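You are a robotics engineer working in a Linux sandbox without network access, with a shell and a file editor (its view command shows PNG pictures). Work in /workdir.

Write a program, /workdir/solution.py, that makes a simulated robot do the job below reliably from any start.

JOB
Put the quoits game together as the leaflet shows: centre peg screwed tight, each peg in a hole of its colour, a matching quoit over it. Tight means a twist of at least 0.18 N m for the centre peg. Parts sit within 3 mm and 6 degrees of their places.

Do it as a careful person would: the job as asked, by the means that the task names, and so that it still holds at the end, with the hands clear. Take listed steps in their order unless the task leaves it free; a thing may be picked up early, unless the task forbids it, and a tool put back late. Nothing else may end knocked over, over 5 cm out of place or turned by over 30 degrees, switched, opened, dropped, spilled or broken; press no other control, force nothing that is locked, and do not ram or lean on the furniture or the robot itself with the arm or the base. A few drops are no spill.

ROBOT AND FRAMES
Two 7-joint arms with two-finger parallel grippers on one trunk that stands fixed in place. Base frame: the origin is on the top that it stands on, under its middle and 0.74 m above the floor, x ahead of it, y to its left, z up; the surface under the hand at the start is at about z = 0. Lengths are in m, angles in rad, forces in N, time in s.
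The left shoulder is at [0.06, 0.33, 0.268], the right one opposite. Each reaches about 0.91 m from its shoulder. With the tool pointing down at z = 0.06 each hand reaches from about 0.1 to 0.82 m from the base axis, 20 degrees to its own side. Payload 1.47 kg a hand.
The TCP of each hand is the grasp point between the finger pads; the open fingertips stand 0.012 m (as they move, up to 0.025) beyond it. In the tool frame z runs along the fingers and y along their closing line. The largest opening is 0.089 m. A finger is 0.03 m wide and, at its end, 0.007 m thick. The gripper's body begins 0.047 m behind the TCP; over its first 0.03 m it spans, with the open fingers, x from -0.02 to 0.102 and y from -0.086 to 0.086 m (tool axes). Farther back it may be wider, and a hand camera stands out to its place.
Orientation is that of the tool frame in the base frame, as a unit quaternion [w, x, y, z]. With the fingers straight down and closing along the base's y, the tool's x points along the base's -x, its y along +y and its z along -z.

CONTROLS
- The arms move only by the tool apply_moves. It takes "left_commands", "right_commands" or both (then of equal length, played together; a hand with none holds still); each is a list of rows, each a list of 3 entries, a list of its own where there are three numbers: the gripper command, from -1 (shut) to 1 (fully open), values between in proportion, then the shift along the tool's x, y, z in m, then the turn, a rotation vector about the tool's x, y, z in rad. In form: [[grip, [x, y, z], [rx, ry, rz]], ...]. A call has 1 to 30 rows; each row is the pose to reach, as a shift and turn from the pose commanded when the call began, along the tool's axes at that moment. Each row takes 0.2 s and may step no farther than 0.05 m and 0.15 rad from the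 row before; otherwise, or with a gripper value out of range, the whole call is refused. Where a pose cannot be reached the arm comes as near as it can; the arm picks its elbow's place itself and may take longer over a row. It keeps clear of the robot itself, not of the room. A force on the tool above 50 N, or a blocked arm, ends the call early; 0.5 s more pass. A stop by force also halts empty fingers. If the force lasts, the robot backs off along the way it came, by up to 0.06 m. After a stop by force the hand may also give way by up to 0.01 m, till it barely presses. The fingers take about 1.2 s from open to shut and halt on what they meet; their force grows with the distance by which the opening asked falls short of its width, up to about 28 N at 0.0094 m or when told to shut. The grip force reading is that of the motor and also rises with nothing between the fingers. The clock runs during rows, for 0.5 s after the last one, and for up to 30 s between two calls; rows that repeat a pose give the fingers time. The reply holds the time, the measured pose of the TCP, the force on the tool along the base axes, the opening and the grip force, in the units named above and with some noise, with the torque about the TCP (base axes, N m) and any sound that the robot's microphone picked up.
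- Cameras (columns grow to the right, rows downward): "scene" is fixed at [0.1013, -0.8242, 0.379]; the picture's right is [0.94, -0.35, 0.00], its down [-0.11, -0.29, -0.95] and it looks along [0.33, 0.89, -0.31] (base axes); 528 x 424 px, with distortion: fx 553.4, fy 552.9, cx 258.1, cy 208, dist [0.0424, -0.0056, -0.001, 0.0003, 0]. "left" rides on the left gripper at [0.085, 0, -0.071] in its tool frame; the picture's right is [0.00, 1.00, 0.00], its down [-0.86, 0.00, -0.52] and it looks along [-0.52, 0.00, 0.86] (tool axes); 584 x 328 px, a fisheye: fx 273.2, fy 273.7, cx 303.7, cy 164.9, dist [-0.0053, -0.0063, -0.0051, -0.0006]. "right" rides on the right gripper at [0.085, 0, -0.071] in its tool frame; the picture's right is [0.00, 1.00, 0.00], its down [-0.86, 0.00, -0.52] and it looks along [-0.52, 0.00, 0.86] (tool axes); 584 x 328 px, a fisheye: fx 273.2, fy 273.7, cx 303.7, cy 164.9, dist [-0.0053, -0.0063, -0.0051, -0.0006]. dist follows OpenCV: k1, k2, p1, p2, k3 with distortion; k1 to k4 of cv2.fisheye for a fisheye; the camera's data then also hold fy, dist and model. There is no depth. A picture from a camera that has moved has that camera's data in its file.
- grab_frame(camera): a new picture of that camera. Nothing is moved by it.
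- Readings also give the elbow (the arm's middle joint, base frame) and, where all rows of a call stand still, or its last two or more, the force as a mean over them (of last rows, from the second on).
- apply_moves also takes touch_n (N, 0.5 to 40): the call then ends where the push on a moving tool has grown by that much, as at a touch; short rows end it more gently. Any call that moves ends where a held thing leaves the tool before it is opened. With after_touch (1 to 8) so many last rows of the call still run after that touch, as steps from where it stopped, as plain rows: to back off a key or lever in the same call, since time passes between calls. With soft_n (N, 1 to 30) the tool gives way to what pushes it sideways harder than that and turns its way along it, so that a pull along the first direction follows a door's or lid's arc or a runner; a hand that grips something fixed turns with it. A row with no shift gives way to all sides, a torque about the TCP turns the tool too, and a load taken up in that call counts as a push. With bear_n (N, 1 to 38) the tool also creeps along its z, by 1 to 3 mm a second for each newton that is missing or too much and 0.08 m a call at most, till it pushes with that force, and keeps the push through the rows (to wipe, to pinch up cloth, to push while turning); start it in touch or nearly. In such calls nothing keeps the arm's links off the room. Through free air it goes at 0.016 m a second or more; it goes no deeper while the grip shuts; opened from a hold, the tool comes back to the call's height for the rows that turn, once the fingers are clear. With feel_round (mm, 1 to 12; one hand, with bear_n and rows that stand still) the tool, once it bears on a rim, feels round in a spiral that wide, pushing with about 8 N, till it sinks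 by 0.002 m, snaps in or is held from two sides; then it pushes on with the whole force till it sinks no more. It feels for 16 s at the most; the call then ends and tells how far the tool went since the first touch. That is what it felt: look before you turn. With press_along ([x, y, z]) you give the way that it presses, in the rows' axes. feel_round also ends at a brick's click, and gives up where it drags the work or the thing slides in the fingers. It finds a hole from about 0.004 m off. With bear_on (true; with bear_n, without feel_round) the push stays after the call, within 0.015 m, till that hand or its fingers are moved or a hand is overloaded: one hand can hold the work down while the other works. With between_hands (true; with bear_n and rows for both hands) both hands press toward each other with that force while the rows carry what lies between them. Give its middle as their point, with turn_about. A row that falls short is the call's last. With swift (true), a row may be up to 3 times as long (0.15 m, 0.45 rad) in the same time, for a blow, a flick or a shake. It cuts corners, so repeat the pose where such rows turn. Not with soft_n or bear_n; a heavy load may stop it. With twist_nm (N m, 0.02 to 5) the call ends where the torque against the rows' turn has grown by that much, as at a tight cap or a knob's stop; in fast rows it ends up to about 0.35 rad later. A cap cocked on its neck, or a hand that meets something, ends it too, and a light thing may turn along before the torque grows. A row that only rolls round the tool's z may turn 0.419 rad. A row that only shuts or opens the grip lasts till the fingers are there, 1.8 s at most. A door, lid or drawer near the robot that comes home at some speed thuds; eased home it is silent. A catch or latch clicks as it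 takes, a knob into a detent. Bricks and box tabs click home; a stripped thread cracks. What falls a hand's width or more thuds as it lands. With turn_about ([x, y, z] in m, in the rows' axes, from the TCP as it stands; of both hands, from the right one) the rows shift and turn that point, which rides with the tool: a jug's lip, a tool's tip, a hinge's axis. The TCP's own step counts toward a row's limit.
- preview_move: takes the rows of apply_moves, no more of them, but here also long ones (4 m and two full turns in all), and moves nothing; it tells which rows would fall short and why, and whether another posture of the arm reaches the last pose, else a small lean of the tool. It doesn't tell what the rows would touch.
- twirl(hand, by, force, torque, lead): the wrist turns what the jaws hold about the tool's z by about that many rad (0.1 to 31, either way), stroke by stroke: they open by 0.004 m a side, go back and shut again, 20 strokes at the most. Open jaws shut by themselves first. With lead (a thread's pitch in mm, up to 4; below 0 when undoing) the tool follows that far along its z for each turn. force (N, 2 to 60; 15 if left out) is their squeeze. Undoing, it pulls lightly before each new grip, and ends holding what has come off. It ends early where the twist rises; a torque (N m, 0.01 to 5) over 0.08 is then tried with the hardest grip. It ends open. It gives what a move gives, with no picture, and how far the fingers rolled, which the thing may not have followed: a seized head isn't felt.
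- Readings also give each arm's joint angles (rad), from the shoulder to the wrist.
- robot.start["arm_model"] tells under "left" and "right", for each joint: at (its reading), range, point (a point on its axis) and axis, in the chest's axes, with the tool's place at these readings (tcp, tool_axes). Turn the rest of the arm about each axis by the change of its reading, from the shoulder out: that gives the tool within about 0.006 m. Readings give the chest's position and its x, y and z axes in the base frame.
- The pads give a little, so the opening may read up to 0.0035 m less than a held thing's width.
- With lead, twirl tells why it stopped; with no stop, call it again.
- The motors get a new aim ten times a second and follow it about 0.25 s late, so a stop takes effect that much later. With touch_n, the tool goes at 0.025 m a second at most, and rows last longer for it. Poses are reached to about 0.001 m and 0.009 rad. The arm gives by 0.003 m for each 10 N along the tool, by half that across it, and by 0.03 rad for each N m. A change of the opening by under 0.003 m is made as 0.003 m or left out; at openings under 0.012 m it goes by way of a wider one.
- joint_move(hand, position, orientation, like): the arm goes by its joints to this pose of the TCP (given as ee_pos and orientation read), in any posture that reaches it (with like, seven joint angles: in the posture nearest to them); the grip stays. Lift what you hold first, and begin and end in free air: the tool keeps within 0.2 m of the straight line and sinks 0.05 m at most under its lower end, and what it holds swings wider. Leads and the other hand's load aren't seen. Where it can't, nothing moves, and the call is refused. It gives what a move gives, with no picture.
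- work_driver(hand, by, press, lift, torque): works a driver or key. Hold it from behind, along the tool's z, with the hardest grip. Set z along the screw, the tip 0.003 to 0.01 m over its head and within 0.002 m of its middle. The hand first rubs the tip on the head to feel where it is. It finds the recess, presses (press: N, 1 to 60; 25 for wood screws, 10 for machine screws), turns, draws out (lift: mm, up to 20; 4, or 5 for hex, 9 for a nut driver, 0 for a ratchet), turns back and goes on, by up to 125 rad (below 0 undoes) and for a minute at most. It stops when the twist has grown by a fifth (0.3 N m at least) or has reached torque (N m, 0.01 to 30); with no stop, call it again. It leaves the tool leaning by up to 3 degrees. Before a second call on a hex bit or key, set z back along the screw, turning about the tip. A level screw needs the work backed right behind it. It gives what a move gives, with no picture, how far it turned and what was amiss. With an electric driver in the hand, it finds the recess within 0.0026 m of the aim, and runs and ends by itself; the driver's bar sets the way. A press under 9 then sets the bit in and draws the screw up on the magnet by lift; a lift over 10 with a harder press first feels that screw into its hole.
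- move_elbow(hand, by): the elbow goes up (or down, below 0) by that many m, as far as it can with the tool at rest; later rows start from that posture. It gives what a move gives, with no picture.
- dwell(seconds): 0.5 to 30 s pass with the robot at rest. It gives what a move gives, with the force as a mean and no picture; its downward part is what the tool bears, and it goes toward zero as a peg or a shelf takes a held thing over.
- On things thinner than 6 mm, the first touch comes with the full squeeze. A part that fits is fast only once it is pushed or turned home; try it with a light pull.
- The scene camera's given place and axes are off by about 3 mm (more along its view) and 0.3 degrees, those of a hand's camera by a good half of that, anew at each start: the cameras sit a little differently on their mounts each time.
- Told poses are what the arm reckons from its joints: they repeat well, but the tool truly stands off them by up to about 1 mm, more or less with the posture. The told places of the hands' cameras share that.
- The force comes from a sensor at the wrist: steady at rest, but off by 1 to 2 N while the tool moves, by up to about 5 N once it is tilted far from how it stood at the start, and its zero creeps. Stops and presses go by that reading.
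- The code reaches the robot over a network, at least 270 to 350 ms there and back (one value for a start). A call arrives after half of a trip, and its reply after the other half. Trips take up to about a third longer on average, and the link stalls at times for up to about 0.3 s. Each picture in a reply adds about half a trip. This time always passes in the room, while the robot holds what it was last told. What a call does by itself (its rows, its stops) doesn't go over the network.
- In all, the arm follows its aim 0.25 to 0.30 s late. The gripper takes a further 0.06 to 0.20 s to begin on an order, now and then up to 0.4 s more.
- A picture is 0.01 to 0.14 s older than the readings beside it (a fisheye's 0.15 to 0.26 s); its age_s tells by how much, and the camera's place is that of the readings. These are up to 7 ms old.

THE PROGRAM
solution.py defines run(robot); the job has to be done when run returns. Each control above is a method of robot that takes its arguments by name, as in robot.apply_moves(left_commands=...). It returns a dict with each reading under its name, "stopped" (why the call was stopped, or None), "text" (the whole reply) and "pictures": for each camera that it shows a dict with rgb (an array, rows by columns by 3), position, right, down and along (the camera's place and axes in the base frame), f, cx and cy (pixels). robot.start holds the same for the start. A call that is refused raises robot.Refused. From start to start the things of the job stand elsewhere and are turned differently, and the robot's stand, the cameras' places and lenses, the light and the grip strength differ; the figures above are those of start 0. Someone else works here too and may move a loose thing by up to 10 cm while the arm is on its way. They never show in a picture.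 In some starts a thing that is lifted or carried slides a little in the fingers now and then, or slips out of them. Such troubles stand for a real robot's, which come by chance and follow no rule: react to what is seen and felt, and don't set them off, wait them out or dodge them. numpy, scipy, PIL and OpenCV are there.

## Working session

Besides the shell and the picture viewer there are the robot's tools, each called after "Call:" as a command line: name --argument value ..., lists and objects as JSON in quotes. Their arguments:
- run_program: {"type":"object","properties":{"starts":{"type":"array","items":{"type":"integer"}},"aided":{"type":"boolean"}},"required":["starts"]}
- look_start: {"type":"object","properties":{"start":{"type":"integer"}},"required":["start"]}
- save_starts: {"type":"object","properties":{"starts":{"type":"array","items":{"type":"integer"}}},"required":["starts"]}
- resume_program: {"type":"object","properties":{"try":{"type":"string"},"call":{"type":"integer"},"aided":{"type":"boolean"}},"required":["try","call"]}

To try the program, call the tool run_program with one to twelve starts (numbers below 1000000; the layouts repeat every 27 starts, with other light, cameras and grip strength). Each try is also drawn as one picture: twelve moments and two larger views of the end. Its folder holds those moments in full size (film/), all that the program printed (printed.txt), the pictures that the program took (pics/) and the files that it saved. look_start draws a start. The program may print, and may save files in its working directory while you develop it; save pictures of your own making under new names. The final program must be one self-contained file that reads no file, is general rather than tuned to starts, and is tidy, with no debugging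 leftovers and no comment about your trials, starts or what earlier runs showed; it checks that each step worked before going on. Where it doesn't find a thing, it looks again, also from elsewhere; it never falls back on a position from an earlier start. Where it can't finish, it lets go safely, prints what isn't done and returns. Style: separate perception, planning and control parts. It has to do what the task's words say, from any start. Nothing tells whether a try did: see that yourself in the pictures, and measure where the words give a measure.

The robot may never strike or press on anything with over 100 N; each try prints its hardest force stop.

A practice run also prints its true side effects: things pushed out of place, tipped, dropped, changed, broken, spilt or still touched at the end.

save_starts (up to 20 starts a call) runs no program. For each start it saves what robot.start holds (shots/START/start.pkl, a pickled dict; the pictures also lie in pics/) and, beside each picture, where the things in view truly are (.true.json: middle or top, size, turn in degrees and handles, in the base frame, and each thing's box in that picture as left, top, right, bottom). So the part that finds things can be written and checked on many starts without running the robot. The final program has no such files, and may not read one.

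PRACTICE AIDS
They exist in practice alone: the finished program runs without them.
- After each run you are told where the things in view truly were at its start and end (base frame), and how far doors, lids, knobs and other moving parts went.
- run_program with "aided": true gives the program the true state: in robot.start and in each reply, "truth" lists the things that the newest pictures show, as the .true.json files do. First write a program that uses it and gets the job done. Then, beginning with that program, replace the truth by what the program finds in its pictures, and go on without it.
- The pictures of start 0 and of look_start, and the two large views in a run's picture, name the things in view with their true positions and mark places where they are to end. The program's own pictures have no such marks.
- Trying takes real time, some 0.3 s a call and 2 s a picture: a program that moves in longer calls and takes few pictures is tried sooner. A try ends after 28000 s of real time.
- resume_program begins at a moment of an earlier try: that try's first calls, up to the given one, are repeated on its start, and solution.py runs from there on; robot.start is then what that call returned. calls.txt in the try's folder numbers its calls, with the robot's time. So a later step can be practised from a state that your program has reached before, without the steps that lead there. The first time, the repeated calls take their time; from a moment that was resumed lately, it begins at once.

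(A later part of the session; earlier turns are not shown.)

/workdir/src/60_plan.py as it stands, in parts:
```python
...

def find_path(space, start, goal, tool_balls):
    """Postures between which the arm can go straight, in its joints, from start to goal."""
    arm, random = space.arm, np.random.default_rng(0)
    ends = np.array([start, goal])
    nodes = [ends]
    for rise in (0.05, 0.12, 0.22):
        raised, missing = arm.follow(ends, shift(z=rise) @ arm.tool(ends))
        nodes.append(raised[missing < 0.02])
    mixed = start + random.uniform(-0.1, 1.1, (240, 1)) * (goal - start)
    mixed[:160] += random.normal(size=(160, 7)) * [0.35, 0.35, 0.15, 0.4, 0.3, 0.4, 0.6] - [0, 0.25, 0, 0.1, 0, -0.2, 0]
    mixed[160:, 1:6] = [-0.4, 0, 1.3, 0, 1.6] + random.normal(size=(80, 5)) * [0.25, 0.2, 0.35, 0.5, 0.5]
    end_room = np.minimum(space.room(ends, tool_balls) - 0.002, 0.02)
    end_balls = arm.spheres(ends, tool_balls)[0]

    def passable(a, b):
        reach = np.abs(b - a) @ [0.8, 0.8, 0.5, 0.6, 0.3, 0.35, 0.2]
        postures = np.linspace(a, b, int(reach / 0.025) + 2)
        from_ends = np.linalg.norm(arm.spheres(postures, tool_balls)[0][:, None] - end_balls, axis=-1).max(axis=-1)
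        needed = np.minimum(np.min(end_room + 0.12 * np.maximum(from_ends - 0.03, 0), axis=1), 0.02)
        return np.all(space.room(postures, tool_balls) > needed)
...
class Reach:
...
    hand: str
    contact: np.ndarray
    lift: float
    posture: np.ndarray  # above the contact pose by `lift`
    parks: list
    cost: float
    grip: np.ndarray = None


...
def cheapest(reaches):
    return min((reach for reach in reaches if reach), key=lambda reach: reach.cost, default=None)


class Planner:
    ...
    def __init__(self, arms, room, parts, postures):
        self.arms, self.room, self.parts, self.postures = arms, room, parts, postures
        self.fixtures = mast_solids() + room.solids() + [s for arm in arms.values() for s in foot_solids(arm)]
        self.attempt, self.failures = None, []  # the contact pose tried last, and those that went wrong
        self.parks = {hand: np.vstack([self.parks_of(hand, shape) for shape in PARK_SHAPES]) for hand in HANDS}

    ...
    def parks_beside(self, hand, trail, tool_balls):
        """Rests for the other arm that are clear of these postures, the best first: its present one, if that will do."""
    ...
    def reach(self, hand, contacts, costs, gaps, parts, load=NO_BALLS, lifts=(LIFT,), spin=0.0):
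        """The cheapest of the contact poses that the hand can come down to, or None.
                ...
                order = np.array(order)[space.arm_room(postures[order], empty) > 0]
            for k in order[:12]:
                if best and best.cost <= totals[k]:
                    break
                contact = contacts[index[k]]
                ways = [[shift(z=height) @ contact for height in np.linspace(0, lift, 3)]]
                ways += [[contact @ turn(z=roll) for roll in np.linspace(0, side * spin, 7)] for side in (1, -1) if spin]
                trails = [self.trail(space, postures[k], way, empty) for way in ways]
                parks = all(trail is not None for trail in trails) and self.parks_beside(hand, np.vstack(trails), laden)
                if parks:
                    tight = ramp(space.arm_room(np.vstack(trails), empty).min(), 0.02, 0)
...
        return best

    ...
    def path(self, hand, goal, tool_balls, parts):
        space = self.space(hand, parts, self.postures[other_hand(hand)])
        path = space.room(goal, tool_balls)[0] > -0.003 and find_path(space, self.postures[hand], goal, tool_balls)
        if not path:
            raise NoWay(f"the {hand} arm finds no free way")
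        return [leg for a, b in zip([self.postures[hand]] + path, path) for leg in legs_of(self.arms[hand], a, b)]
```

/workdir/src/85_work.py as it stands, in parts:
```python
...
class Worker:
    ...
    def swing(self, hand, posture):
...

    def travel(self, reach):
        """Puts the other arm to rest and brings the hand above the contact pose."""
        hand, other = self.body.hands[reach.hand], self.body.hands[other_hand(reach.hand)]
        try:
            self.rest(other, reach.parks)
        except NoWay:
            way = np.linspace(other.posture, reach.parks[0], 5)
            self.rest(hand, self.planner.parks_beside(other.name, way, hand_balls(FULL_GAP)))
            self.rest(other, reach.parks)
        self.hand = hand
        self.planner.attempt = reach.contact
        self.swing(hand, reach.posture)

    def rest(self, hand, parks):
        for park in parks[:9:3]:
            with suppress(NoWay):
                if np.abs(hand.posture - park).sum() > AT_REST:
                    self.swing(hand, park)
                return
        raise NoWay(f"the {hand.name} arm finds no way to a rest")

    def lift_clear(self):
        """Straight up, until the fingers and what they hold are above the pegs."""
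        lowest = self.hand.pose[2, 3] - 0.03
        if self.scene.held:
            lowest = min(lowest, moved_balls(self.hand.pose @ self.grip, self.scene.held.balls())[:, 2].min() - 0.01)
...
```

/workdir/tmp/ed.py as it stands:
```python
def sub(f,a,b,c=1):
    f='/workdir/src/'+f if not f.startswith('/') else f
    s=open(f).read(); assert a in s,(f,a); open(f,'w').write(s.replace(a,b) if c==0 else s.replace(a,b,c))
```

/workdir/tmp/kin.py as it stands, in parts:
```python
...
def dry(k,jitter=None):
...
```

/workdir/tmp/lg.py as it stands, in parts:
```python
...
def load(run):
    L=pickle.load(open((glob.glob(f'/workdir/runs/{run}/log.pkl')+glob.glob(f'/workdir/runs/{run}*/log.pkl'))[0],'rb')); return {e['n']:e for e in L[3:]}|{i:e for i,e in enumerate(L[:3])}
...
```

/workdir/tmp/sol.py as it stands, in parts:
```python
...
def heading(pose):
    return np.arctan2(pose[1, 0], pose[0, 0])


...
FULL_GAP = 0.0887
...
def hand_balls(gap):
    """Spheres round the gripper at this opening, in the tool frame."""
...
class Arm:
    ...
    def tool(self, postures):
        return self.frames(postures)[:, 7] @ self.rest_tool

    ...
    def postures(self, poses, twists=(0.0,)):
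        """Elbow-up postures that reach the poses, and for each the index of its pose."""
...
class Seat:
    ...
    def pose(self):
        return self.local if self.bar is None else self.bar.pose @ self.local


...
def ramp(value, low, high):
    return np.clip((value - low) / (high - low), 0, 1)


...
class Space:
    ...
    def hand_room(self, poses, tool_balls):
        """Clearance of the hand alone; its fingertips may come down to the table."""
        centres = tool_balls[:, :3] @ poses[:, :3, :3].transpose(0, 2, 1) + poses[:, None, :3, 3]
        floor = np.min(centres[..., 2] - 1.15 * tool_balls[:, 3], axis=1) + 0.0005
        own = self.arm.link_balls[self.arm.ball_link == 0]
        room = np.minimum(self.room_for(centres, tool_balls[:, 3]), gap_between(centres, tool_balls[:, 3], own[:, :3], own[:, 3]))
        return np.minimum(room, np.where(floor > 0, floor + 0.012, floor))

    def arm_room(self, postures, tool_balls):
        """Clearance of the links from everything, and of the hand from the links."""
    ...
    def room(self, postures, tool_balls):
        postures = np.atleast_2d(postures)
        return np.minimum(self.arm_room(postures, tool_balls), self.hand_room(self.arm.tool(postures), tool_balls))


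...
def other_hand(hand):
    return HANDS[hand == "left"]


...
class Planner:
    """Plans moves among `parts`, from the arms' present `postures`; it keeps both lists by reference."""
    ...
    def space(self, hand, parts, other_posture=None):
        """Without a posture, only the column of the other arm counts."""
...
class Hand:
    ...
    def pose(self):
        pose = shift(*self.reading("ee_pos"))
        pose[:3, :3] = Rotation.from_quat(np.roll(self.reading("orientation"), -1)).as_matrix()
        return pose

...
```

```bash
cd /workdir; cat > tmp/k2.py <<'P'
from kin import *
import kin
class Stop(BaseException): pass
op=Planner.path
def path(s,hand,goal,tb,parts):
    try: return op(s,hand,goal,tb,parts)
    except NoWay:
        sp=s.space(hand,parts,s.postures[other_hand(hand)]); q0=s.postures[hand]; arm=s.arms[hand]
        print('NOWAY',hand,'from',q0.round(2),'to',goal.round(2),'other',s.postures[other_hand(hand)].round(2),'balls',len(tb))
        qs=np.linspace(q0,goal,15); print(sp.arm_room(qs,tb).round(3)); print(sp.hand_room(arm.tool(qs),tb).round(3)); print(arm.tool(qs)[::2,:3,3].round(2).tolist())
        print('room',s.room.table[:2,3].round(2),np.degrees(heading(s.room.table)).round(),s.room.half_size.round(2),'leaflet',s.room.leaflet[:2,3].round(2))
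        pickle.dump((hand,q0,goal,tb,sp.solids,sp.spheres),open(f'/tmp/noway{K}.pkl','wb'))
        raise Stop()
Planner.path=path
for K in map(int,sys.argv[1:]):
    try: dry(K)
    except Stop: pass
P
python3 tmp/k2.py 5 4 > /tmp/k1.txt 2>&1 & python3 tmp/k2.py 10; wait; cat /tmp/k1.txt
```

```text
NOWAY left from [ 1.48  0.34  0.01  1.95 -0.78  1.39  2.39] to [ 2.6   0.19  0.01  2.21 -0.58  1.46  2.64] other [1.22 0.2  0.   0.75 0.   1.5  0.  ] balls 42
[ 0.02   0.005  0.     0.012 -0.011 -0.032 -0.048 -0.048 -0.034 -0.01   0.017  0.038  0.04   0.04   0.04 ]
[ 0.028  0.03   0.041  0.023  0.022  0.035  0.009 -0.01  -0.01  -0.009 -0.018 -0.005 -0.004  0.008  0.021]
[[0.25, -0.09, 0.16], [0.18, -0.1, 0.15], [0.11, -0.1, 0.15], [0.04, -0.08, 0.15], [-0.02, -0.06, 0.14], [-0.07, -0.03, 0.14], [-0.11, 0.01, 0.14], [-0.15, 0.06, 0.14]]
room [0.33 0.21] -135.0 [0.62 0.41] leaflet [ 0.54 -0.  ]
NOWAY left from [-0.97  0.62 -0.    1.52  0.62  1.65 -2.44] to [ 2.61  0.2   0.01  2.37 -0.78  1.24  2.62] other [1.05 0.2  0.   0.75 0.   1.5  0.  ] balls 42
[ 0.04   0.04   0.04   0.04   0.04   0.04   0.04   0.04   0.04   0.04   0.027 -0.03  -0.046  0.039  0.04 ]
[ 0.028  0.009  0.035  0.05   0.048  0.041  0.047  0.05   0.05   0.05   0.02  -0.015 -0.024 -0.013  0.016]
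[[0.45, 0.65, 0.16], [0.51, 0.44, 0.13], [0.47, 0.25, 0.1], [0.38, 0.12, 0.09], [0.27, 0.03, 0.09], [0.13, -0.01, 0.09], [-0.01, -0.01, 0.09], [-0.14, 0.05, 0.09]]
room [0.32 0.12] -135.0 [0.68 0.41] leaflet [ 0.58 -0.04]
NOWAY right from [-1.22  0.2   0.    0.75  0.    1.5   0.  ] to [ 1.33  0.42  0.    1.78 -0.    0.94 -0.34] other [ 0.35 -0.3   0.    1.8   0.    1.6   0.  ] balls 42
[ 0.04   0.04   0.04   0.04   0.04   0.04   0.04   0.04   0.04   0.04   0.04   0.003 -0.059  0.036  0.04 ]
[ 0.05   0.05   0.05   0.05   0.05   0.01  -0.026 -0.03  -0.018  0.026  0.05   0.026  0.021  0.048  0.037]
[[0.25, -0.86, 0.67], [0.45, -0.78, 0.6], [0.61, -0.62, 0.52], [0.69, -0.41, 0.44], [0.68, -0.18, 0.36], [0.57, 0.02, 0.28], [0.4, 0.16, 0.2], [0.19, 0.22, 0.13]]
room [ 0.33 -0.1 ] -90.0 [0.62 0.41] leaflet [ 0.63 -0.1 ]
```

```bash
cd /workdir/tmp; python3 - <<'P'
from ed import sub
sub('60_plan.py','''def find_path(space, start, goal, tool_balls):
    """Postures between which the arm can go straight, in its joints, from start to goal."""
    arm, random = space.arm, np.random.default_rng(0)
    ends = np.array([start, goal])
''','''def find_path(space, start, goal, tool_balls, random):
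    """Postures between which the arm can go straight, in its joints, from start to goal."""
    arm, ends = space.arm, np.array([start, goal])
''')
sub('60_plan.py','''    mixed = start + random.uniform(-0.1, 1.1, (240, 1)) * (goal - start)
    mixed[:160] += random.normal(size=(160, 7)) * [0.35, 0.35, 0.15, 0.4, 0.3, 0.4, 0.6] - [0, 0.25, 0, 0.1, 0, -0.2, 0]
    mixed[160:, 1:6] = [-0.4, 0, 1.3, 0, 1.6] + random.normal(size=(80, 5)) * [0.25, 0.2, 0.35, 0.5, 0.5]
''','''    mixed, stretched, folded = start + random.uniform(-0.1, 1.1, (3, 100, 1)) * (goal - start)
    mixed += random.normal([0, -0.25, 0, -0.1, 0, 0.2, 0], [0.35, 0.35, 0.15, 0.4, 0.3, 0.4, 0.6], mixed.shape)
    stretched[:, 1:6] = random.normal([-0.4, 0, 1.3, 0, 1.6], [0.25, 0.2, 0.35, 0.5, 0.5], (100, 5))
    folded[:, 1:6] = random.normal([-0.6, 0, 2.25, 0, 1.4], [0.25, 0.1, 0.2, 0.3, 0.25], (100, 5))
    mixed = np.vstack([mixed, stretched, folded])
''')
sub('60_plan.py',"find_path(space, self.postures[hand], goal, tool_balls)","find_path(space, self.postures[hand], goal, tool_balls, self.random)")
sub('60_plan.py','''        self.parks = {hand: np.vstack(''','''        self.random = np.random.default_rng(0)
        self.parks = {hand: np.vstack(''')
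sub('60_plan.py','''                parks = all(trail is not None for trail in trails) and self.parks_beside(hand, np.vstack(trails), laden)
                if parks:
                    tight = ramp(space.arm_room(np.vstack(trails), empty).min(), 0.02, 0)
                    best = cheapest([best, Reach(hand, contact, lift, trails[0][-1], parks, totals[k] + tight)])
''','''                if all(trail is not None for trail in trails) and self.parks_beside(hand, np.vstack(trails), laden):
                    tight = ramp(space.arm_room(np.vstack(trails), empty).min(), 0.02, 0)
                    best = cheapest([best, Reach(hand, contact, lift, trails[0][-1], np.vstack(trails), laden, totals[k] + tight)])
''')
sub('60_plan.py','''    """A way for a hand to come straight down to a pose, while the other arm rests in one of `parks`."""''','''    """A way for a hand to come straight down to a pose."""''')
sub('60_plan.py',"    parks: list\n","    trail: np.ndarray  # the postures from there on, of which the other arm has to keep clear\n    tool_balls: np.ndarray\n")
s=open('../src/85_work.py').read()
a=s.index('    def travel'); b=s.index('    def rest')
s=s[:a]+'''    def travel(self, reach):
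        """Puts the other arm to rest and brings the hand above the contact pose."""
        hand = self.body.hands[reach.hand]
        self.planner.attempt = reach.contact
        self.make_room(hand, reach.trail, reach.tool_balls)
        self.hand = hand
        try:
            self.swing(hand, reach.posture)
        except NoWay:
            self.make_room(hand, np.vstack([np.linspace(hand.posture, reach.posture, 7), reach.trail]), reach.tool_balls)
            self.swing(hand, reach.posture)

    def make_room(self, hand, trail, tool_balls):
        """Takes the other arm out of a hand's way; the hand itself gives way for that if it has to."""
        other = self.body.hands[other_hand(hand.name)]
        parks = self.planner.parks_beside(hand.name, trail, tool_balls)
        try:
            self.rest(other, parks)
        except NoWay:
            if not parks:
                raise
            self.rest(hand, self.planner.parks_beside(other.name, np.linspace(other.posture, parks[0], 5), hand_balls(FULL_GAP)))
            self.rest(other, parks)

'''+s[b:]
open('../src/85_work.py','w').write(s)
P
cd ..; ./build.sh; python3 - <<'P'
import pickle
st=pickle.load(open('shots/0/start.pkl','rb')); print(st['arm_model']['left']['range'])
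P
timeout 280 python3 tmp/k2.py 5 3 16 > /tmp/k1.txt 2>&1 & timeout 280 python3 tmp/k2.py 10; wait; cat /tmp/k1.txt
```

```text
[[-3.05433, 3.05433], [-2.02458, 2.05949], [-3.05433, 3.05433], [-0.05236, 3.15905], [-3.05433, 3.05433], [-1.65806, 3.10669], [-3.05433, 3.05433]]
NOWAY left from [ 1.48  0.34  0.01  1.95 -0.78  1.39  2.39] to [ 2.6   0.19  0.01  2.21 -0.58  1.46  2.64] other [1.22 0.2  0.   0.75 0.   1.5  0.  ] balls 42
[ 0.02   0.005  0.     0.012 -0.011 -0.032 -0.048 -0.048 -0.034 -0.01   0.017  0.038  0.04   0.04   0.04 ]
[ 0.028  0.03   0.041  0.023  0.022  0.035  0.009 -0.01  -0.01  -0.009 -0.018 -0.005 -0.004  0.008  0.021]
[[0.25, -0.09, 0.16], [0.18, -0.1, 0.15], [0.11, -0.1, 0.15], [0.04, -0.08, 0.15], [-0.02, -0.06, 0.14], [-0.07, -0.03, 0.14], [-0.11, 0.01, 0.14], [-0.15, 0.06, 0.14]]
room [0.33 0.21] -135.0 [0.62 0.41] leaflet [ 0.54 -0.  ]
NOWAY left from [-0.97  0.62 -0.    1.52  0.62  1.65 -2.44] to [ 2.61  0.2   0.01  2.37 -0.78  1.24  2.62] other [1.05 0.2  0.   0.75 0.   1.5  0.  ] balls 42
[ 0.04   0.04   0.04   0.04   0.04   0.04   0.04   0.04   0.04   0.04   0.027 -0.03  -0.046  0.039  0.04 ]
[ 0.028  0.009  0.035  0.05   0.048  0.041  0.047  0.05   0.05   0.05   0.02  -0.015 -0.024 -0.013  0.016]
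[[0.45, 0.65, 0.16], [0.51, 0.44, 0.13], [0.47, 0.25, 0.1], [0.38, 0.12, 0.09], [0.27, 0.03, 0.09], [0.13, -0.01, 0.09], [-0.01, -0.01, 0.09], [-0.14, 0.05, 0.09]]
room [0.32 0.12] -135.0 [0.68 0.41] leaflet [ 0.58 -0.04]
3 cpu 32 legs 61 travel 63 parks [78, 78] site [0.22 0.05] ub:l0* lb:l0* ub:r0 cp:r45* cp:l0 rp:l0 bp:l0 rp:r0 bp:r0 rq:r50 bq:r50 rq:r50 bq:r50 ok
16 cpu 22 legs 65 travel 59 parks [53, 78] site [0.35 0.15] ub:r22* lb:r22* ub:r22 cp:l45* cp:l0 bp:r0 rp:r18 bp:r18 rp:r18 rq:l50 bq:l50 rq:l50 bq:l50 ok
```

```bash
cd /workdir && wc -l src/* && cat build.sh && cat src/00_head* src/10_arm* src/20_parts*
```

```text
   105 src/00_head.py
   170 src/10_arm.py
   194 src/20_parts.py
   151 src/30_view.py
   168 src/40_search.py
   224 src/50_edges.py
   181 src/55_scene.py
   411 src/60_plan.py
   135 src/70_site.py
   117 src/80_body.py
   352 src/85_work.py
   198 src/90_job.py
  2406 total
#!/bin/bash
# concatenates the modules; "./build.sh dev" appends the practice harness
cd /workdir
python3 - "$@" <<'P'
import sys,glob
parts=[open(f).read().strip('\n') for f in sorted(glob.glob('src/[0-9]*.py'))]
text='\n\n\n'.join(parts)+'\n'
open('tmp/sol.py','w').write(text)
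if len(sys.argv)>1:
    for extra in sys.argv[1:]:
        if extra!='final': text+='\n\n'+open(f'tmp/{extra}.py').read()
    open('solution.py','w').write(text)
P
"""Assembles the quoits game with two arms and their hand cameras.

The file has four parts:
  MODELS      sizes of the game's parts, and the arms' kinematics and shapes
  PERCEPTION  colours, search for the parts and the room, exact poses from edges
  PLANNING    clearances, postures, paths, grasps and the place to build on
  CONTROL     moves, checked steps and the order of the job

Lengths are in m, angles in rad, forces in N. A pose is a 4 x 4 matrix, in the
base frame unless its name says otherwise.
"""
import copy
from contextlib import suppress
from dataclasses import dataclass, field, replace

import cv2
import numpy as np
from scipy import ndimage
from scipy.sparse import csgraph
from scipy.spatial.transform import Rotation

HANDS = ("left", "right")
UP = np.array([0.0, 0.0, 1.0])


class Trouble(Exception):
    """A step could not be done, or did not work."""


class NoWay(Trouble):
    """An arm has no free way to where it should go."""


# =============================================================================
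# MODELS
# =============================================================================

def wrap(angle, period=2 * np.pi):
    return (angle + period / 2) % period - period / 2


def unit(vector):
    return vector / (np.linalg.norm(vector, axis=-1, keepdims=True) + 1e-12)


def shift(x=0.0, y=0.0, z=0.0):
    pose = np.eye(4)
    pose[:3, 3] = x, y, z
    return pose


def turn(x=0.0, y=0.0, z=0.0):
    pose = np.eye(4)
    pose[:3, :3] = Rotation.from_rotvec([x, y, z]).as_matrix()
    return pose


def flat_pose(x, y, yaw=0.0, z=0.0):
    return shift(x, y, z) @ turn(z=yaw)


def inverse(pose):
    return np.linalg.inv(pose)


def carry(pose, points):
    """Points given in a pose's frame, in the frame that the pose is given in."""
    return np.asarray(points, float) @ pose[:3, :3].T + pose[:3, 3]


def rotvec(pose):
    return Rotation.from_matrix(pose[..., :3, :3]).as_rotvec()


def heading(pose):
    return np.arctan2(pose[1, 0], pose[0, 0])


def lean(pose):
    """Angle between a pose's z and the vertical."""
    return np.arccos(np.clip(pose[2, 2], -1, 1))


def apart(pose, other):
    """Distance between two poses, seen from above."""
    return np.hypot(*(pose[:2, 3] - other[:2, 3]))


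def circle(radius, z=0.0, count=24, x=0.0):
    angles = np.arange(count) * 2 * np.pi / count
    return np.c_[x + radius * np.cos(angles), radius * np.sin(angles), np.full(count, z)]


def lattice(xs, ys, zs):
    return np.stack(np.meshgrid(xs, ys, zs, indexing="ij"), -1).reshape(-1, 3).astype(float)


def balls(points, radius):
    """Spheres as rows of x, y, z and radius."""
    points = np.atleast_2d(points)
    return np.c_[points, np.full(len(points), radius)]


def moved_balls(pose, spheres):
    return np.c_[carry(pose, spheres[:, :3]), spheres[:, 3]]
# ---- The robot --------------------------------------------------------------

FULL_GAP = 0.0887
TOOL_DOWN = np.diag([1.0, -1.0, -1.0, 1.0])
EYE = np.array([0.085, 0.0, -0.071])  # the hand camera, in the tool frame
GAZE = np.array([-0.36, 0.0, 0.93])  # a way in which it sees past the fingertips
JOINT_AXES = np.array([[0, 0, 1], [0, 1, 0]] * 3 + [[0, 0, 1]], float)
# Capsules round the right arm's links (the left arm is its mirror image), with all joints
# at zero and seen from the shoulder: number of joints before the link, two ends, radius.
LINK_CAPSULES = (
    (0, (0, 0, -0.245), (0, 0, -0.12), 0.056),
    (1, (0, 0, -0.08), (0, 0, -0.04), 0.054),
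    (1, (0, -0.015, 0), (0, 0.03, 0), 0.057),
    (2, (0, 0.08, -0.005), (0, 0.08, 0.12), 0.054),
    (2, (0, 0.04, 0.115), (0, 0, 0.115), 0.054),
    (2, (0, 0, 0.155), (0, 0, 0.195), 0.05),
    (3, (0.02, 0.015, 0.235), (0.0525, 0.035, 0.293), 0.047),
    (3, (0.0525, 0, 0.293), (0.0525, -0.035, 0.293), 0.047),
    (4, (0.0525, -0.068, 0.293), (-0.025, -0.068, 0.385), 0.046),
    (4, (-0.025, -0.01, 0.385), (-0.025, 0, 0.49), 0.045),
    (5, (-0.025, -0.015, 0.525), (-0.025, -0.06, 0.58), 0.038),
    (5, (-0.025, -0.055, 0.615), (-0.025, -0.05, 0.64), 0.042),
    (6, (-0.025, 0.022, 0.6355), (-0.065, 0, 0.6355), 0.046),
    (6, (-0.101, 0, 0.63), (-0.101, 0, 0.72), 0.046),
)


def tool_down(yaw, pitch=0.0):
    """Fingers down with the camera toward `yaw`, then tilted so that the camera's side rises."""
    return turn(z=yaw) @ TOOL_DOWN @ turn(y=pitch)


def finger_reach(gap):
    """How far the fingertips stand beyond the TCP; the linkage lengthens as it shuts."""
    return np.sqrt(0.055 ** 2 - (0.0355 - (FULL_GAP - gap) / 2) ** 2) - 0.030


def hand_balls(gap):
    """Spheres round the gripper at this opening, in the tool frame."""
    pad, tip = gap / 2, finger_reach(gap)
    knuckle = np.array([0, pad + 0.012, tip - 0.042])
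    joint = np.array([0, pad + 0.046, tip - 0.068])
    finger = np.vstack([
        balls(lattice([-0.012, -0.004, 0.004, 0.012], [pad + 0.0035], [tip - 0.004]), 0.0045),
        balls(lattice([-0.01, 0, 0.01], [pad + 0.006], [tip - 0.016, tip - 0.03]), 0.007),
        balls([knuckle, (knuckle + [0, 0.02, -0.055]) / 2], 0.013),
        balls(np.linspace(knuckle, joint, 4)[1:], 0.01),
        balls((joint + [0, 0.04, -0.1]) / 2, 0.012)])
    return np.vstack([
        finger, finger * [1, -1, 1, 1],
        balls(lattice([0], [-0.034, 0, 0.034], [-0.069]), 0.024),
        balls(lattice([0], [-0.02, 0.02], [-0.1, -0.14]), 0.04),
        balls([-0.04, 0, -0.1], 0.026),
        balls([0.055, 0, -0.11], 0.024),
        balls([0.093, 0, -0.083], 0.03)])


class Arm:
    """Kinematics and shape of one arm; all methods work on stacks of postures."""

    def __init__(self, start, hand):
        model = start["arm_model"][hand]
        chest = np.eye(4)
        chest[:3, :3], chest[:3, 3] = np.transpose(start["chest axes"]), start["chest position"]
        self.limits = np.array(model["range"])
        points, axes, undo = [], [], chest
        for point, axis, angle in zip(model["point"], model["axis"], model["at"]):
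            axis = unit(np.array(axis))
            points.append(carry(undo, point))
            axes.append(undo[:3, :3] @ axis)
            undo = undo @ shift(*point) @ turn(*(-angle * axis)) @ inverse(shift(*point))
        tool = shift(*model["tcp"])
        tool[:3, :3] = Rotation.from_matrix(np.transpose(model["tool_axes"])).as_matrix()
        self.points, self.axes, self.rest_tool = np.array(points), np.array(axes), undo @ tool
        self.signs = np.sign(np.sum(self.axes * JOINT_AXES, axis=1))
        self.shoulder = np.r_[self.points[0, :2], self.points[1, 2]]
        in_plane = np.array([1.0, 0.0, 1.0])
        self.upper_arm = (self.points[3] - self.shoulder) * in_plane
        self.forearm = (self.points[5] - self.points[3]) * in_plane
        self.wrist_to_tcp = (self.rest_tool[:3, 3] - self.points[5]) * in_plane
        self.cross = np.array([np.cross(np.eye(3), axis) for axis in self.axes])
        links, spheres, mirror = [], [], [1, -np.sign(self.shoulder[1]), 1]
        for link, a, b, radius in LINK_CAPSULES:
            count = int(np.linalg.norm(np.subtract(a, b)) / 0.045) + 2
            links += [link] * count
            spheres.append(balls(np.linspace(a, b, count) * mirror + self.shoulder, radius))
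        self.ball_link, self.link_balls = np.array(links), np.vstack(spheres)

    def frames(self, postures):
        """Motion of the base and of each link away from the zero posture."""
        angles = np.atleast_2d(postures)[..., None, None]
        steps = np.zeros((len(angles), 7, 4, 4))
        steps[..., :3, :3] = np.eye(3) + np.sin(angles) * self.cross + (1 - np.cos(angles)) * (self.cross @ self.cross)
        steps[..., :3, 3] = self.points - (steps[..., :3, :3] @ self.points[..., None])[..., 0]
        steps[..., 3, 3] = 1
        frames = np.tile(np.eye(4), (len(angles), 8, 1, 1))
        for joint in range(7):
            frames[:, joint + 1] = frames[:, joint] @ steps[:, joint]
        return frames

    def tool(self, postures):
        return self.frames(postures)[:, 7] @ self.rest_tool

    def spheres(self, postures, tool_balls):
        """Centres and radii of the links' spheres, followed by those that ride on the tool."""
        frames = self.frames(postures)
        links, tool = frames[:, self.ball_link], frames[:, 7] @ self.rest_tool
        on_links = (links[..., :3, :3] @ self.link_balls[:, :3, None])[..., 0] + links[..., :3, 3]
        on_tool = tool_balls[:, :3] @ tool[:, :3, :3].transpose(0, 2, 1) + tool[:, None, :3, 3]
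        return np.concatenate([on_links, on_tool], axis=1), np.r_[self.link_balls[:, 3], tool_balls[:, 3]]

    def follow(self, postures, targets, rounds=12):
        """Postures at the target poses with the least joint motion, and what is still missing."""
        postures = np.array(np.atleast_2d(postures), float)
        for _ in range(rounds):
            frames = self.frames(postures)
            tool = frames[:, 7] @ self.rest_tool
            error = np.hstack([targets[..., :3, 3] - tool[:, :3, 3],
                               0.3 * rotvec(targets[..., :3, :3] @ tool[:, :3, :3].transpose(0, 2, 1))])
            if np.abs(error).max() < 2e-4:
                break
            axes = (frames[:, :7, :3, :3] @ self.axes[..., None])[..., 0]
            points = (frames[:, :7, :3, :3] @ self.points[..., None])[..., 0] + frames[:, :7, :3, 3]
            jacobian = np.concatenate([np.cross(axes, tool[:, None, :3, 3] - points), 0.3 * axes], axis=2)
            normal = jacobian.transpose(0, 2, 1) @ jacobian + 1e-4 * np.eye(6)
            step = (jacobian @ np.linalg.solve(normal, error[..., None]))[..., 0]
            postures += step * np.minimum(1, 0.25 / (np.abs(step).max(axis=1, keepdims=True) + 1e-9))
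        return postures, np.linalg.norm(error, axis=1)

    def _reach_wrist(self, poses, twist, roll):
        """Joints 1, 2 and 4 for given joints 3 and 7, and by how much the wrist's axes then fail to meet."""
        axes = poses[..., :3, :3] @ self.rest_tool[:3, :3].T
        cos, sin = np.cos(roll)[..., None], np.sin(roll)[..., None]
        x6, y6 = axes[..., 0] * cos - axes[..., 1] * sin, axes[..., 0] * sin + axes[..., 1] * cos
        wrist = poses[..., :3, 3] - self.shoulder - x6 * self.wrist_to_tcp[0] - axes[..., 2] * self.wrist_to_tcp[2]
        (ux, _, uz), (fx, _, fz) = self.upper_arm, self.forearm
        upper, fore = np.hypot(ux, uz), np.hypot(fx, fz)
        bend = (np.sum(wrist ** 2, axis=-1) - upper ** 2 - fore ** 2) / (2 * upper * fore)
        q4 = np.arccos(np.clip(bend, -1, 1)) + np.arctan2(ux, uz) - np.arctan2(fx, fz)
        out, high = ux + fx * np.cos(q4) + fz * np.sin(q4), uz - fx * np.sin(q4) + fz * np.cos(q4)
        span = np.hypot(out * np.cos(twist), high)
        polar = np.arccos(np.clip(wrist[..., 2] / span, -1, 1))
        q2 = polar - np.arctan2(out * np.cos(twist), high)
        q1 = np.arctan2(wrist[..., 1], wrist[..., 0]) - np.arctan2(out * np.sin(twist), span * np.sin(polar))
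        x, y, z = np.sin(q4) * np.cos(twist), np.sin(q4) * np.sin(twist), np.cos(q4)
        x, z = x * np.cos(q2) + z * np.sin(q2), z * np.cos(q2) - x * np.sin(q2)
        z5 = np.stack([x * np.cos(q1) - y * np.sin(q1), x * np.sin(q1) + y * np.cos(q1), z], axis=-1)
        return q1, q2, q4, np.sum(z5 * y6, axis=-1)

    def postures(self, poses, twists=(0.0,)):
        """Elbow-up postures that reach the poses, and for each the index of its pose."""
        poses, twists, rolls = np.asarray(poses), np.asarray(twists), np.linspace(-np.pi, np.pi, 37)
        miss = self._reach_wrist(poses[:, None, None], twists[None, :, None], rolls[None, None, :])[3]
        index, which, cell = np.nonzero(miss[..., :-1] * miss[..., 1:] < 0)
        if not len(index):
            return np.zeros((0, 7)), index
        before, after = miss[index, which, cell], miss[index, which, cell + 1]
        roll = rolls[cell] + (rolls[1] - rolls[0]) * before / (before - after)
        q1, q2, q4, _ = self._reach_wrist(poses[index], twists[which], roll)
        found = np.c_[wrap(q1), q2, twists[which], q4, 0 * q1, 0 * q1, roll]
        rest = (self.frames(found * self.signs)[:, 4, :3, :3].transpose(0, 2, 1) @ poses[index, :3, :3]
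                @ self.rest_tool[:3, :3].T @ Rotation.from_euler("z", -roll[:, None]).as_matrix())
        found[:, 4], found[:, 5] = np.arctan2(-rest[:, 0, 1], rest[:, 1, 1]), np.arctan2(-rest[:, 2, 0], rest[:, 2, 2])
        found *= self.signs
        near = np.linalg.norm(self.tool(found)[:, :3, 3] - poses[index, :3, 3], axis=1) < 0.01
        good = near & self.within_limits(found)
        return found[good], index[good]

    def within_limits(self, postures, margin=0.1):
        return np.all((postures > self.limits[:, 0] + margin) & (postures < self.limits[:, 1] - margin), axis=-1)
# ---- The game ---------------------------------------------------------------
# A bar's, a quoit's and the holder's frame lies in the middle of its underside, x along
# its length. A peg's frame lies in its lower end, z toward its head.

BAR = (0.270, 0.045, 0.020)
HOLE_OFFSET, DISC_RADIUS = 0.108, 0.0188
STUD_TOP, STUD_HOLE_RADIUS = 0.032, 0.0045
NOTCH_PLAY = 0.03  # how far the crossed bars can turn against each other
HOLDER = (0.200, 0.050, 0.022)
LEAFLET = (0.420, 0.193, 0.265)
QUOIT_RADIUS, QUOIT_TUBE, ROPE_RADIUS = 0.0357, 0.007, 0.0067
QUOIT_GIVE = 0.0043  # the share by which a quoit flattens for each newton of grip
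PEG_LENGTH, PEG_RADIUS, TENON_LENGTH, TENON_RADIUS = 0.096, 0.009, 0.015, 0.006
CENTRE_LENGTH, CENTRE_RADIUS, COLLAR_LENGTH, COLLAR_RADIUS = 0.117, 0.013, 0.018, 0.015
PEG_FOOT = HOLDER[2] - TENON_LENGTH


@dataclass
class Solid:
    """A box, or a cylinder about its z, with rounded edges."""
    pose: np.ndarray
    half: tuple
    rounding: float = 0.0
    cylinder: bool = False

    def distance(self, points):
        local = np.abs((points - self.pose[:3, 3]) @ self.pose[:3, :3])
        if self.cylinder:
            local[..., 0], local[..., 1] = np.hypot(local[..., 0], local[..., 1]), 0
        beyond = np.maximum(local - self.half, 0)
        return np.sqrt(np.einsum("...i,...i", beyond, beyond)) - self.rounding


def block(pose, size):
    return Solid(pose @ shift(z=size[2] / 2), tuple(np.divide(size, 2)))


def post(pose, radius, length):
    return Solid(pose @ shift(z=length / 2), (radius, radius, length / 2), cylinder=True)


@dataclass(eq=False)
class Part:
    kind: str  # "bar", "quoit", "peg", "centre peg" or "holder"
    colour: str
    pose: np.ndarray = field(repr=False)

    @property
    def name(self):
        if self.kind == "bar":
            return "lower bar" if self.colour == "red" else "upper bar"
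        return f"{self.colour} {self.kind}" if self.kind in ("quoit", "peg") else self.kind

    @property
    def is_rod(self):
        return self.kind in ("peg", "centre peg")

    @property
    def lying(self):
        return self.is_rod and lean(self.pose) > 0.8

    @property
    def rod(self):
        """Radius and length of a peg."""
        return (PEG_RADIUS, PEG_LENGTH) if self.kind == "peg" else (CENTRE_RADIUS, CENTRE_LENGTH)

    @property
    def middle(self):
        return carry(self.pose, [0, 0, self.rod[1] / 2 if self.is_rod else 0.01])

    def at(self, pose):
        return Part(self.kind, self.colour, pose)

    def solids(self):
        if self.kind == "bar":
            stud = [post(self.pose, 0.004, STUD_TOP)] if self.colour == "red" else []
            return [block(self.pose, BAR)] + stud
        if self.kind == "holder":
            return [block(self.pose, HOLDER)]
        if self.kind == "quoit":
            return [Solid(self.pose @ shift(z=QUOIT_TUBE), (QUOIT_RADIUS, QUOIT_RADIUS, 0), QUOIT_TUBE, True)]
        return [post(self.pose, *self.rod)]

    def balls(self):
        """Spheres that fill the part, in its own frame."""
        if self.kind == "bar":
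            return balls(lattice(np.linspace(-0.126, 0.126, 11), [-0.013, 0.013], [0.01]), 0.01)
        if self.kind == "holder":
            return balls(lattice(np.linspace(-0.09, 0.09, 9), [-0.015, 0.015], [0.011]), 0.011)
        if self.kind == "quoit":
            return balls(circle(QUOIT_RADIUS, QUOIT_TUBE, 24), QUOIT_TUBE)
        radius, length = self.rod
        return balls(lattice([0], [0], np.linspace(radius, length - radius, 9)), radius)

    def placed_balls(self):
        return moved_balls(self.pose, self.balls())


def lying_pose(part, x=0.0, y=0.0, yaw=0.0):
    """A peg on the table with its middle at x, y and its head toward `yaw`."""
    radius, length = part.rod
    sag = (COLLAR_RADIUS - CENTRE_RADIUS) / 0.09 if part.kind == "centre peg" else 0.0
    return flat_pose(x, y, yaw, radius + sag * length / 2) @ turn(y=np.pi / 2 + sag) @ shift(z=-length / 2)


def nearest_same(part, goal, pose):
    """The pose that looks like `goal` and takes the least turning from `pose`."""
    relative = inverse(goal) @ pose
    yaw = np.arctan2(relative[1, 0] - relative[0, 1], relative[0, 0] + relative[1, 1])
    return goal @ turn(z=yaw - wrap(yaw, np.pi) if part.kind == "bar" else yaw)


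@dataclass(eq=False)
class Seat:
    """A place for a part: on a bar, with which it moves, or on the table."""
    name: str
    local: np.ndarray = field(repr=False)
    bar: Part = None
    part: Part = None

    @property
    def pose(self):
        return self.local if self.bar is None else self.bar.pose @ self.local


def seats_of(lower, upper):
    """The seats of the game, in the leaflet's order. A quoit lies safer a trifle toward the middle."""
    ends = [(bar, side) for bar in (lower, upper) for side in (1, -1)]
    return ([Seat("lower bar", np.eye(4), lower), Seat("upper bar", turn(z=np.pi / 2), lower),
             Seat("centre peg", shift(z=BAR[2]), lower)]
            + [Seat(f"{bar.colour} peg", shift(side * HOLE_OFFSET, 0, BAR[2] - TENON_LENGTH), bar) for bar, side in ends]
            + [Seat(f"{bar.colour} quoit", shift(side * (HOLE_OFFSET - 0.0008), 0, BAR[2]), bar) for bar, side in ends])


def game_parts():
    """All parts of the game, in the order of the seats."""
    kinds = [("bar", "red"), ("bar", "blue"), ("centre peg", "yellow")]
    kinds += [(kind, colour) for kind in ("peg", "quoit") for colour in ("red", "red", "blue", "blue")]
    return [Part(kind, colour, shift(z=PEG_FOOT if kind == "peg" else 0.0)) for kind, colour in kinds]


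def finished_game(site):
    """All parts of the game in their places, with the lower bar at this pose."""
    parts = game_parts()
    parts[0].pose = site
    for part, seat in zip(parts, seats_of(*parts[:2])):
        part.pose = seat.pose
    return parts


def mast_balls():
    return np.vstack([balls([0, 0, 0.02], 0.055), balls(lattice([-0.09, -0.05, 0, 0.05], [0], [0.09]), 0.035),
                      balls(np.linspace([-0.015, 0, 0.1], [-0.19, 0, 1.0], 30), 0.025)])


def mast_solids():
    slope = -0.2
    return [post(shift(), 0.052, 0.045), post(shift(-0.02), 0.04, 0.09),
            block(shift(-0.0175, 0, 0.08), (0.19, 0.06, 0.035)),
            post(shift(-0.015, 0, 0.1) @ turn(y=slope), 0.022, 0.45),
            post(shift(-0.015, 0, 0.1) @ turn(y=slope) @ shift(z=0.42), 0.03, 0.45),
            block(shift(-0.17, 0, 0.88), (0.24, 0.26, 0.25))]


def foot_solids(arm):
    """An arm's flange and its cable plugs."""
    x, y, _ = arm.shoulder
    return [post(shift(x, y), 0.065, 0.012), block(shift(x - 0.07, y), (0.06, 0.05, 0.06))]


@dataclass
class Room:
    """The table, whose frame has its y toward the wall, and the leaflet, which faces away from its y."""
    table: np.ndarray
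    half_size: np.ndarray
    leaflet: np.ndarray

    def solids(self):
        width, depth, height = LEAFLET
        face = self.leaflet @ shift(z=height / 2) @ turn(x=np.arctan2(height, depth))
        return [block(self.table @ shift(0, self.half_size[1] + 0.26, -0.5), (6.0, 0.5, 3.0)),
                Solid(face, (width / 2, np.hypot(depth, height) / 2, 0.002), 0.012),
                block(self.leaflet @ shift(y=depth / 4), (width + 0.02, depth / 2, height / 2)),
                block(self.leaflet, (width + 0.02, depth, 0.005))]

    def inset(self, points):
        """How far points lie inside the table's edge."""
        local = carry(inverse(self.table), points)[..., :2]
        return np.min(self.half_size - np.abs(local), axis=-1)

    def is_open(self, points, inset=0.02):
        """Whether points lie on the table and not under the leaflet."""
        local = np.abs(carry(inverse(self.leaflet), points))
        return (self.inset(points) > inset) & ((local[..., 0] > LEAFLET[0] / 2) | (local[..., 1] > LEAFLET[1] / 2))
```

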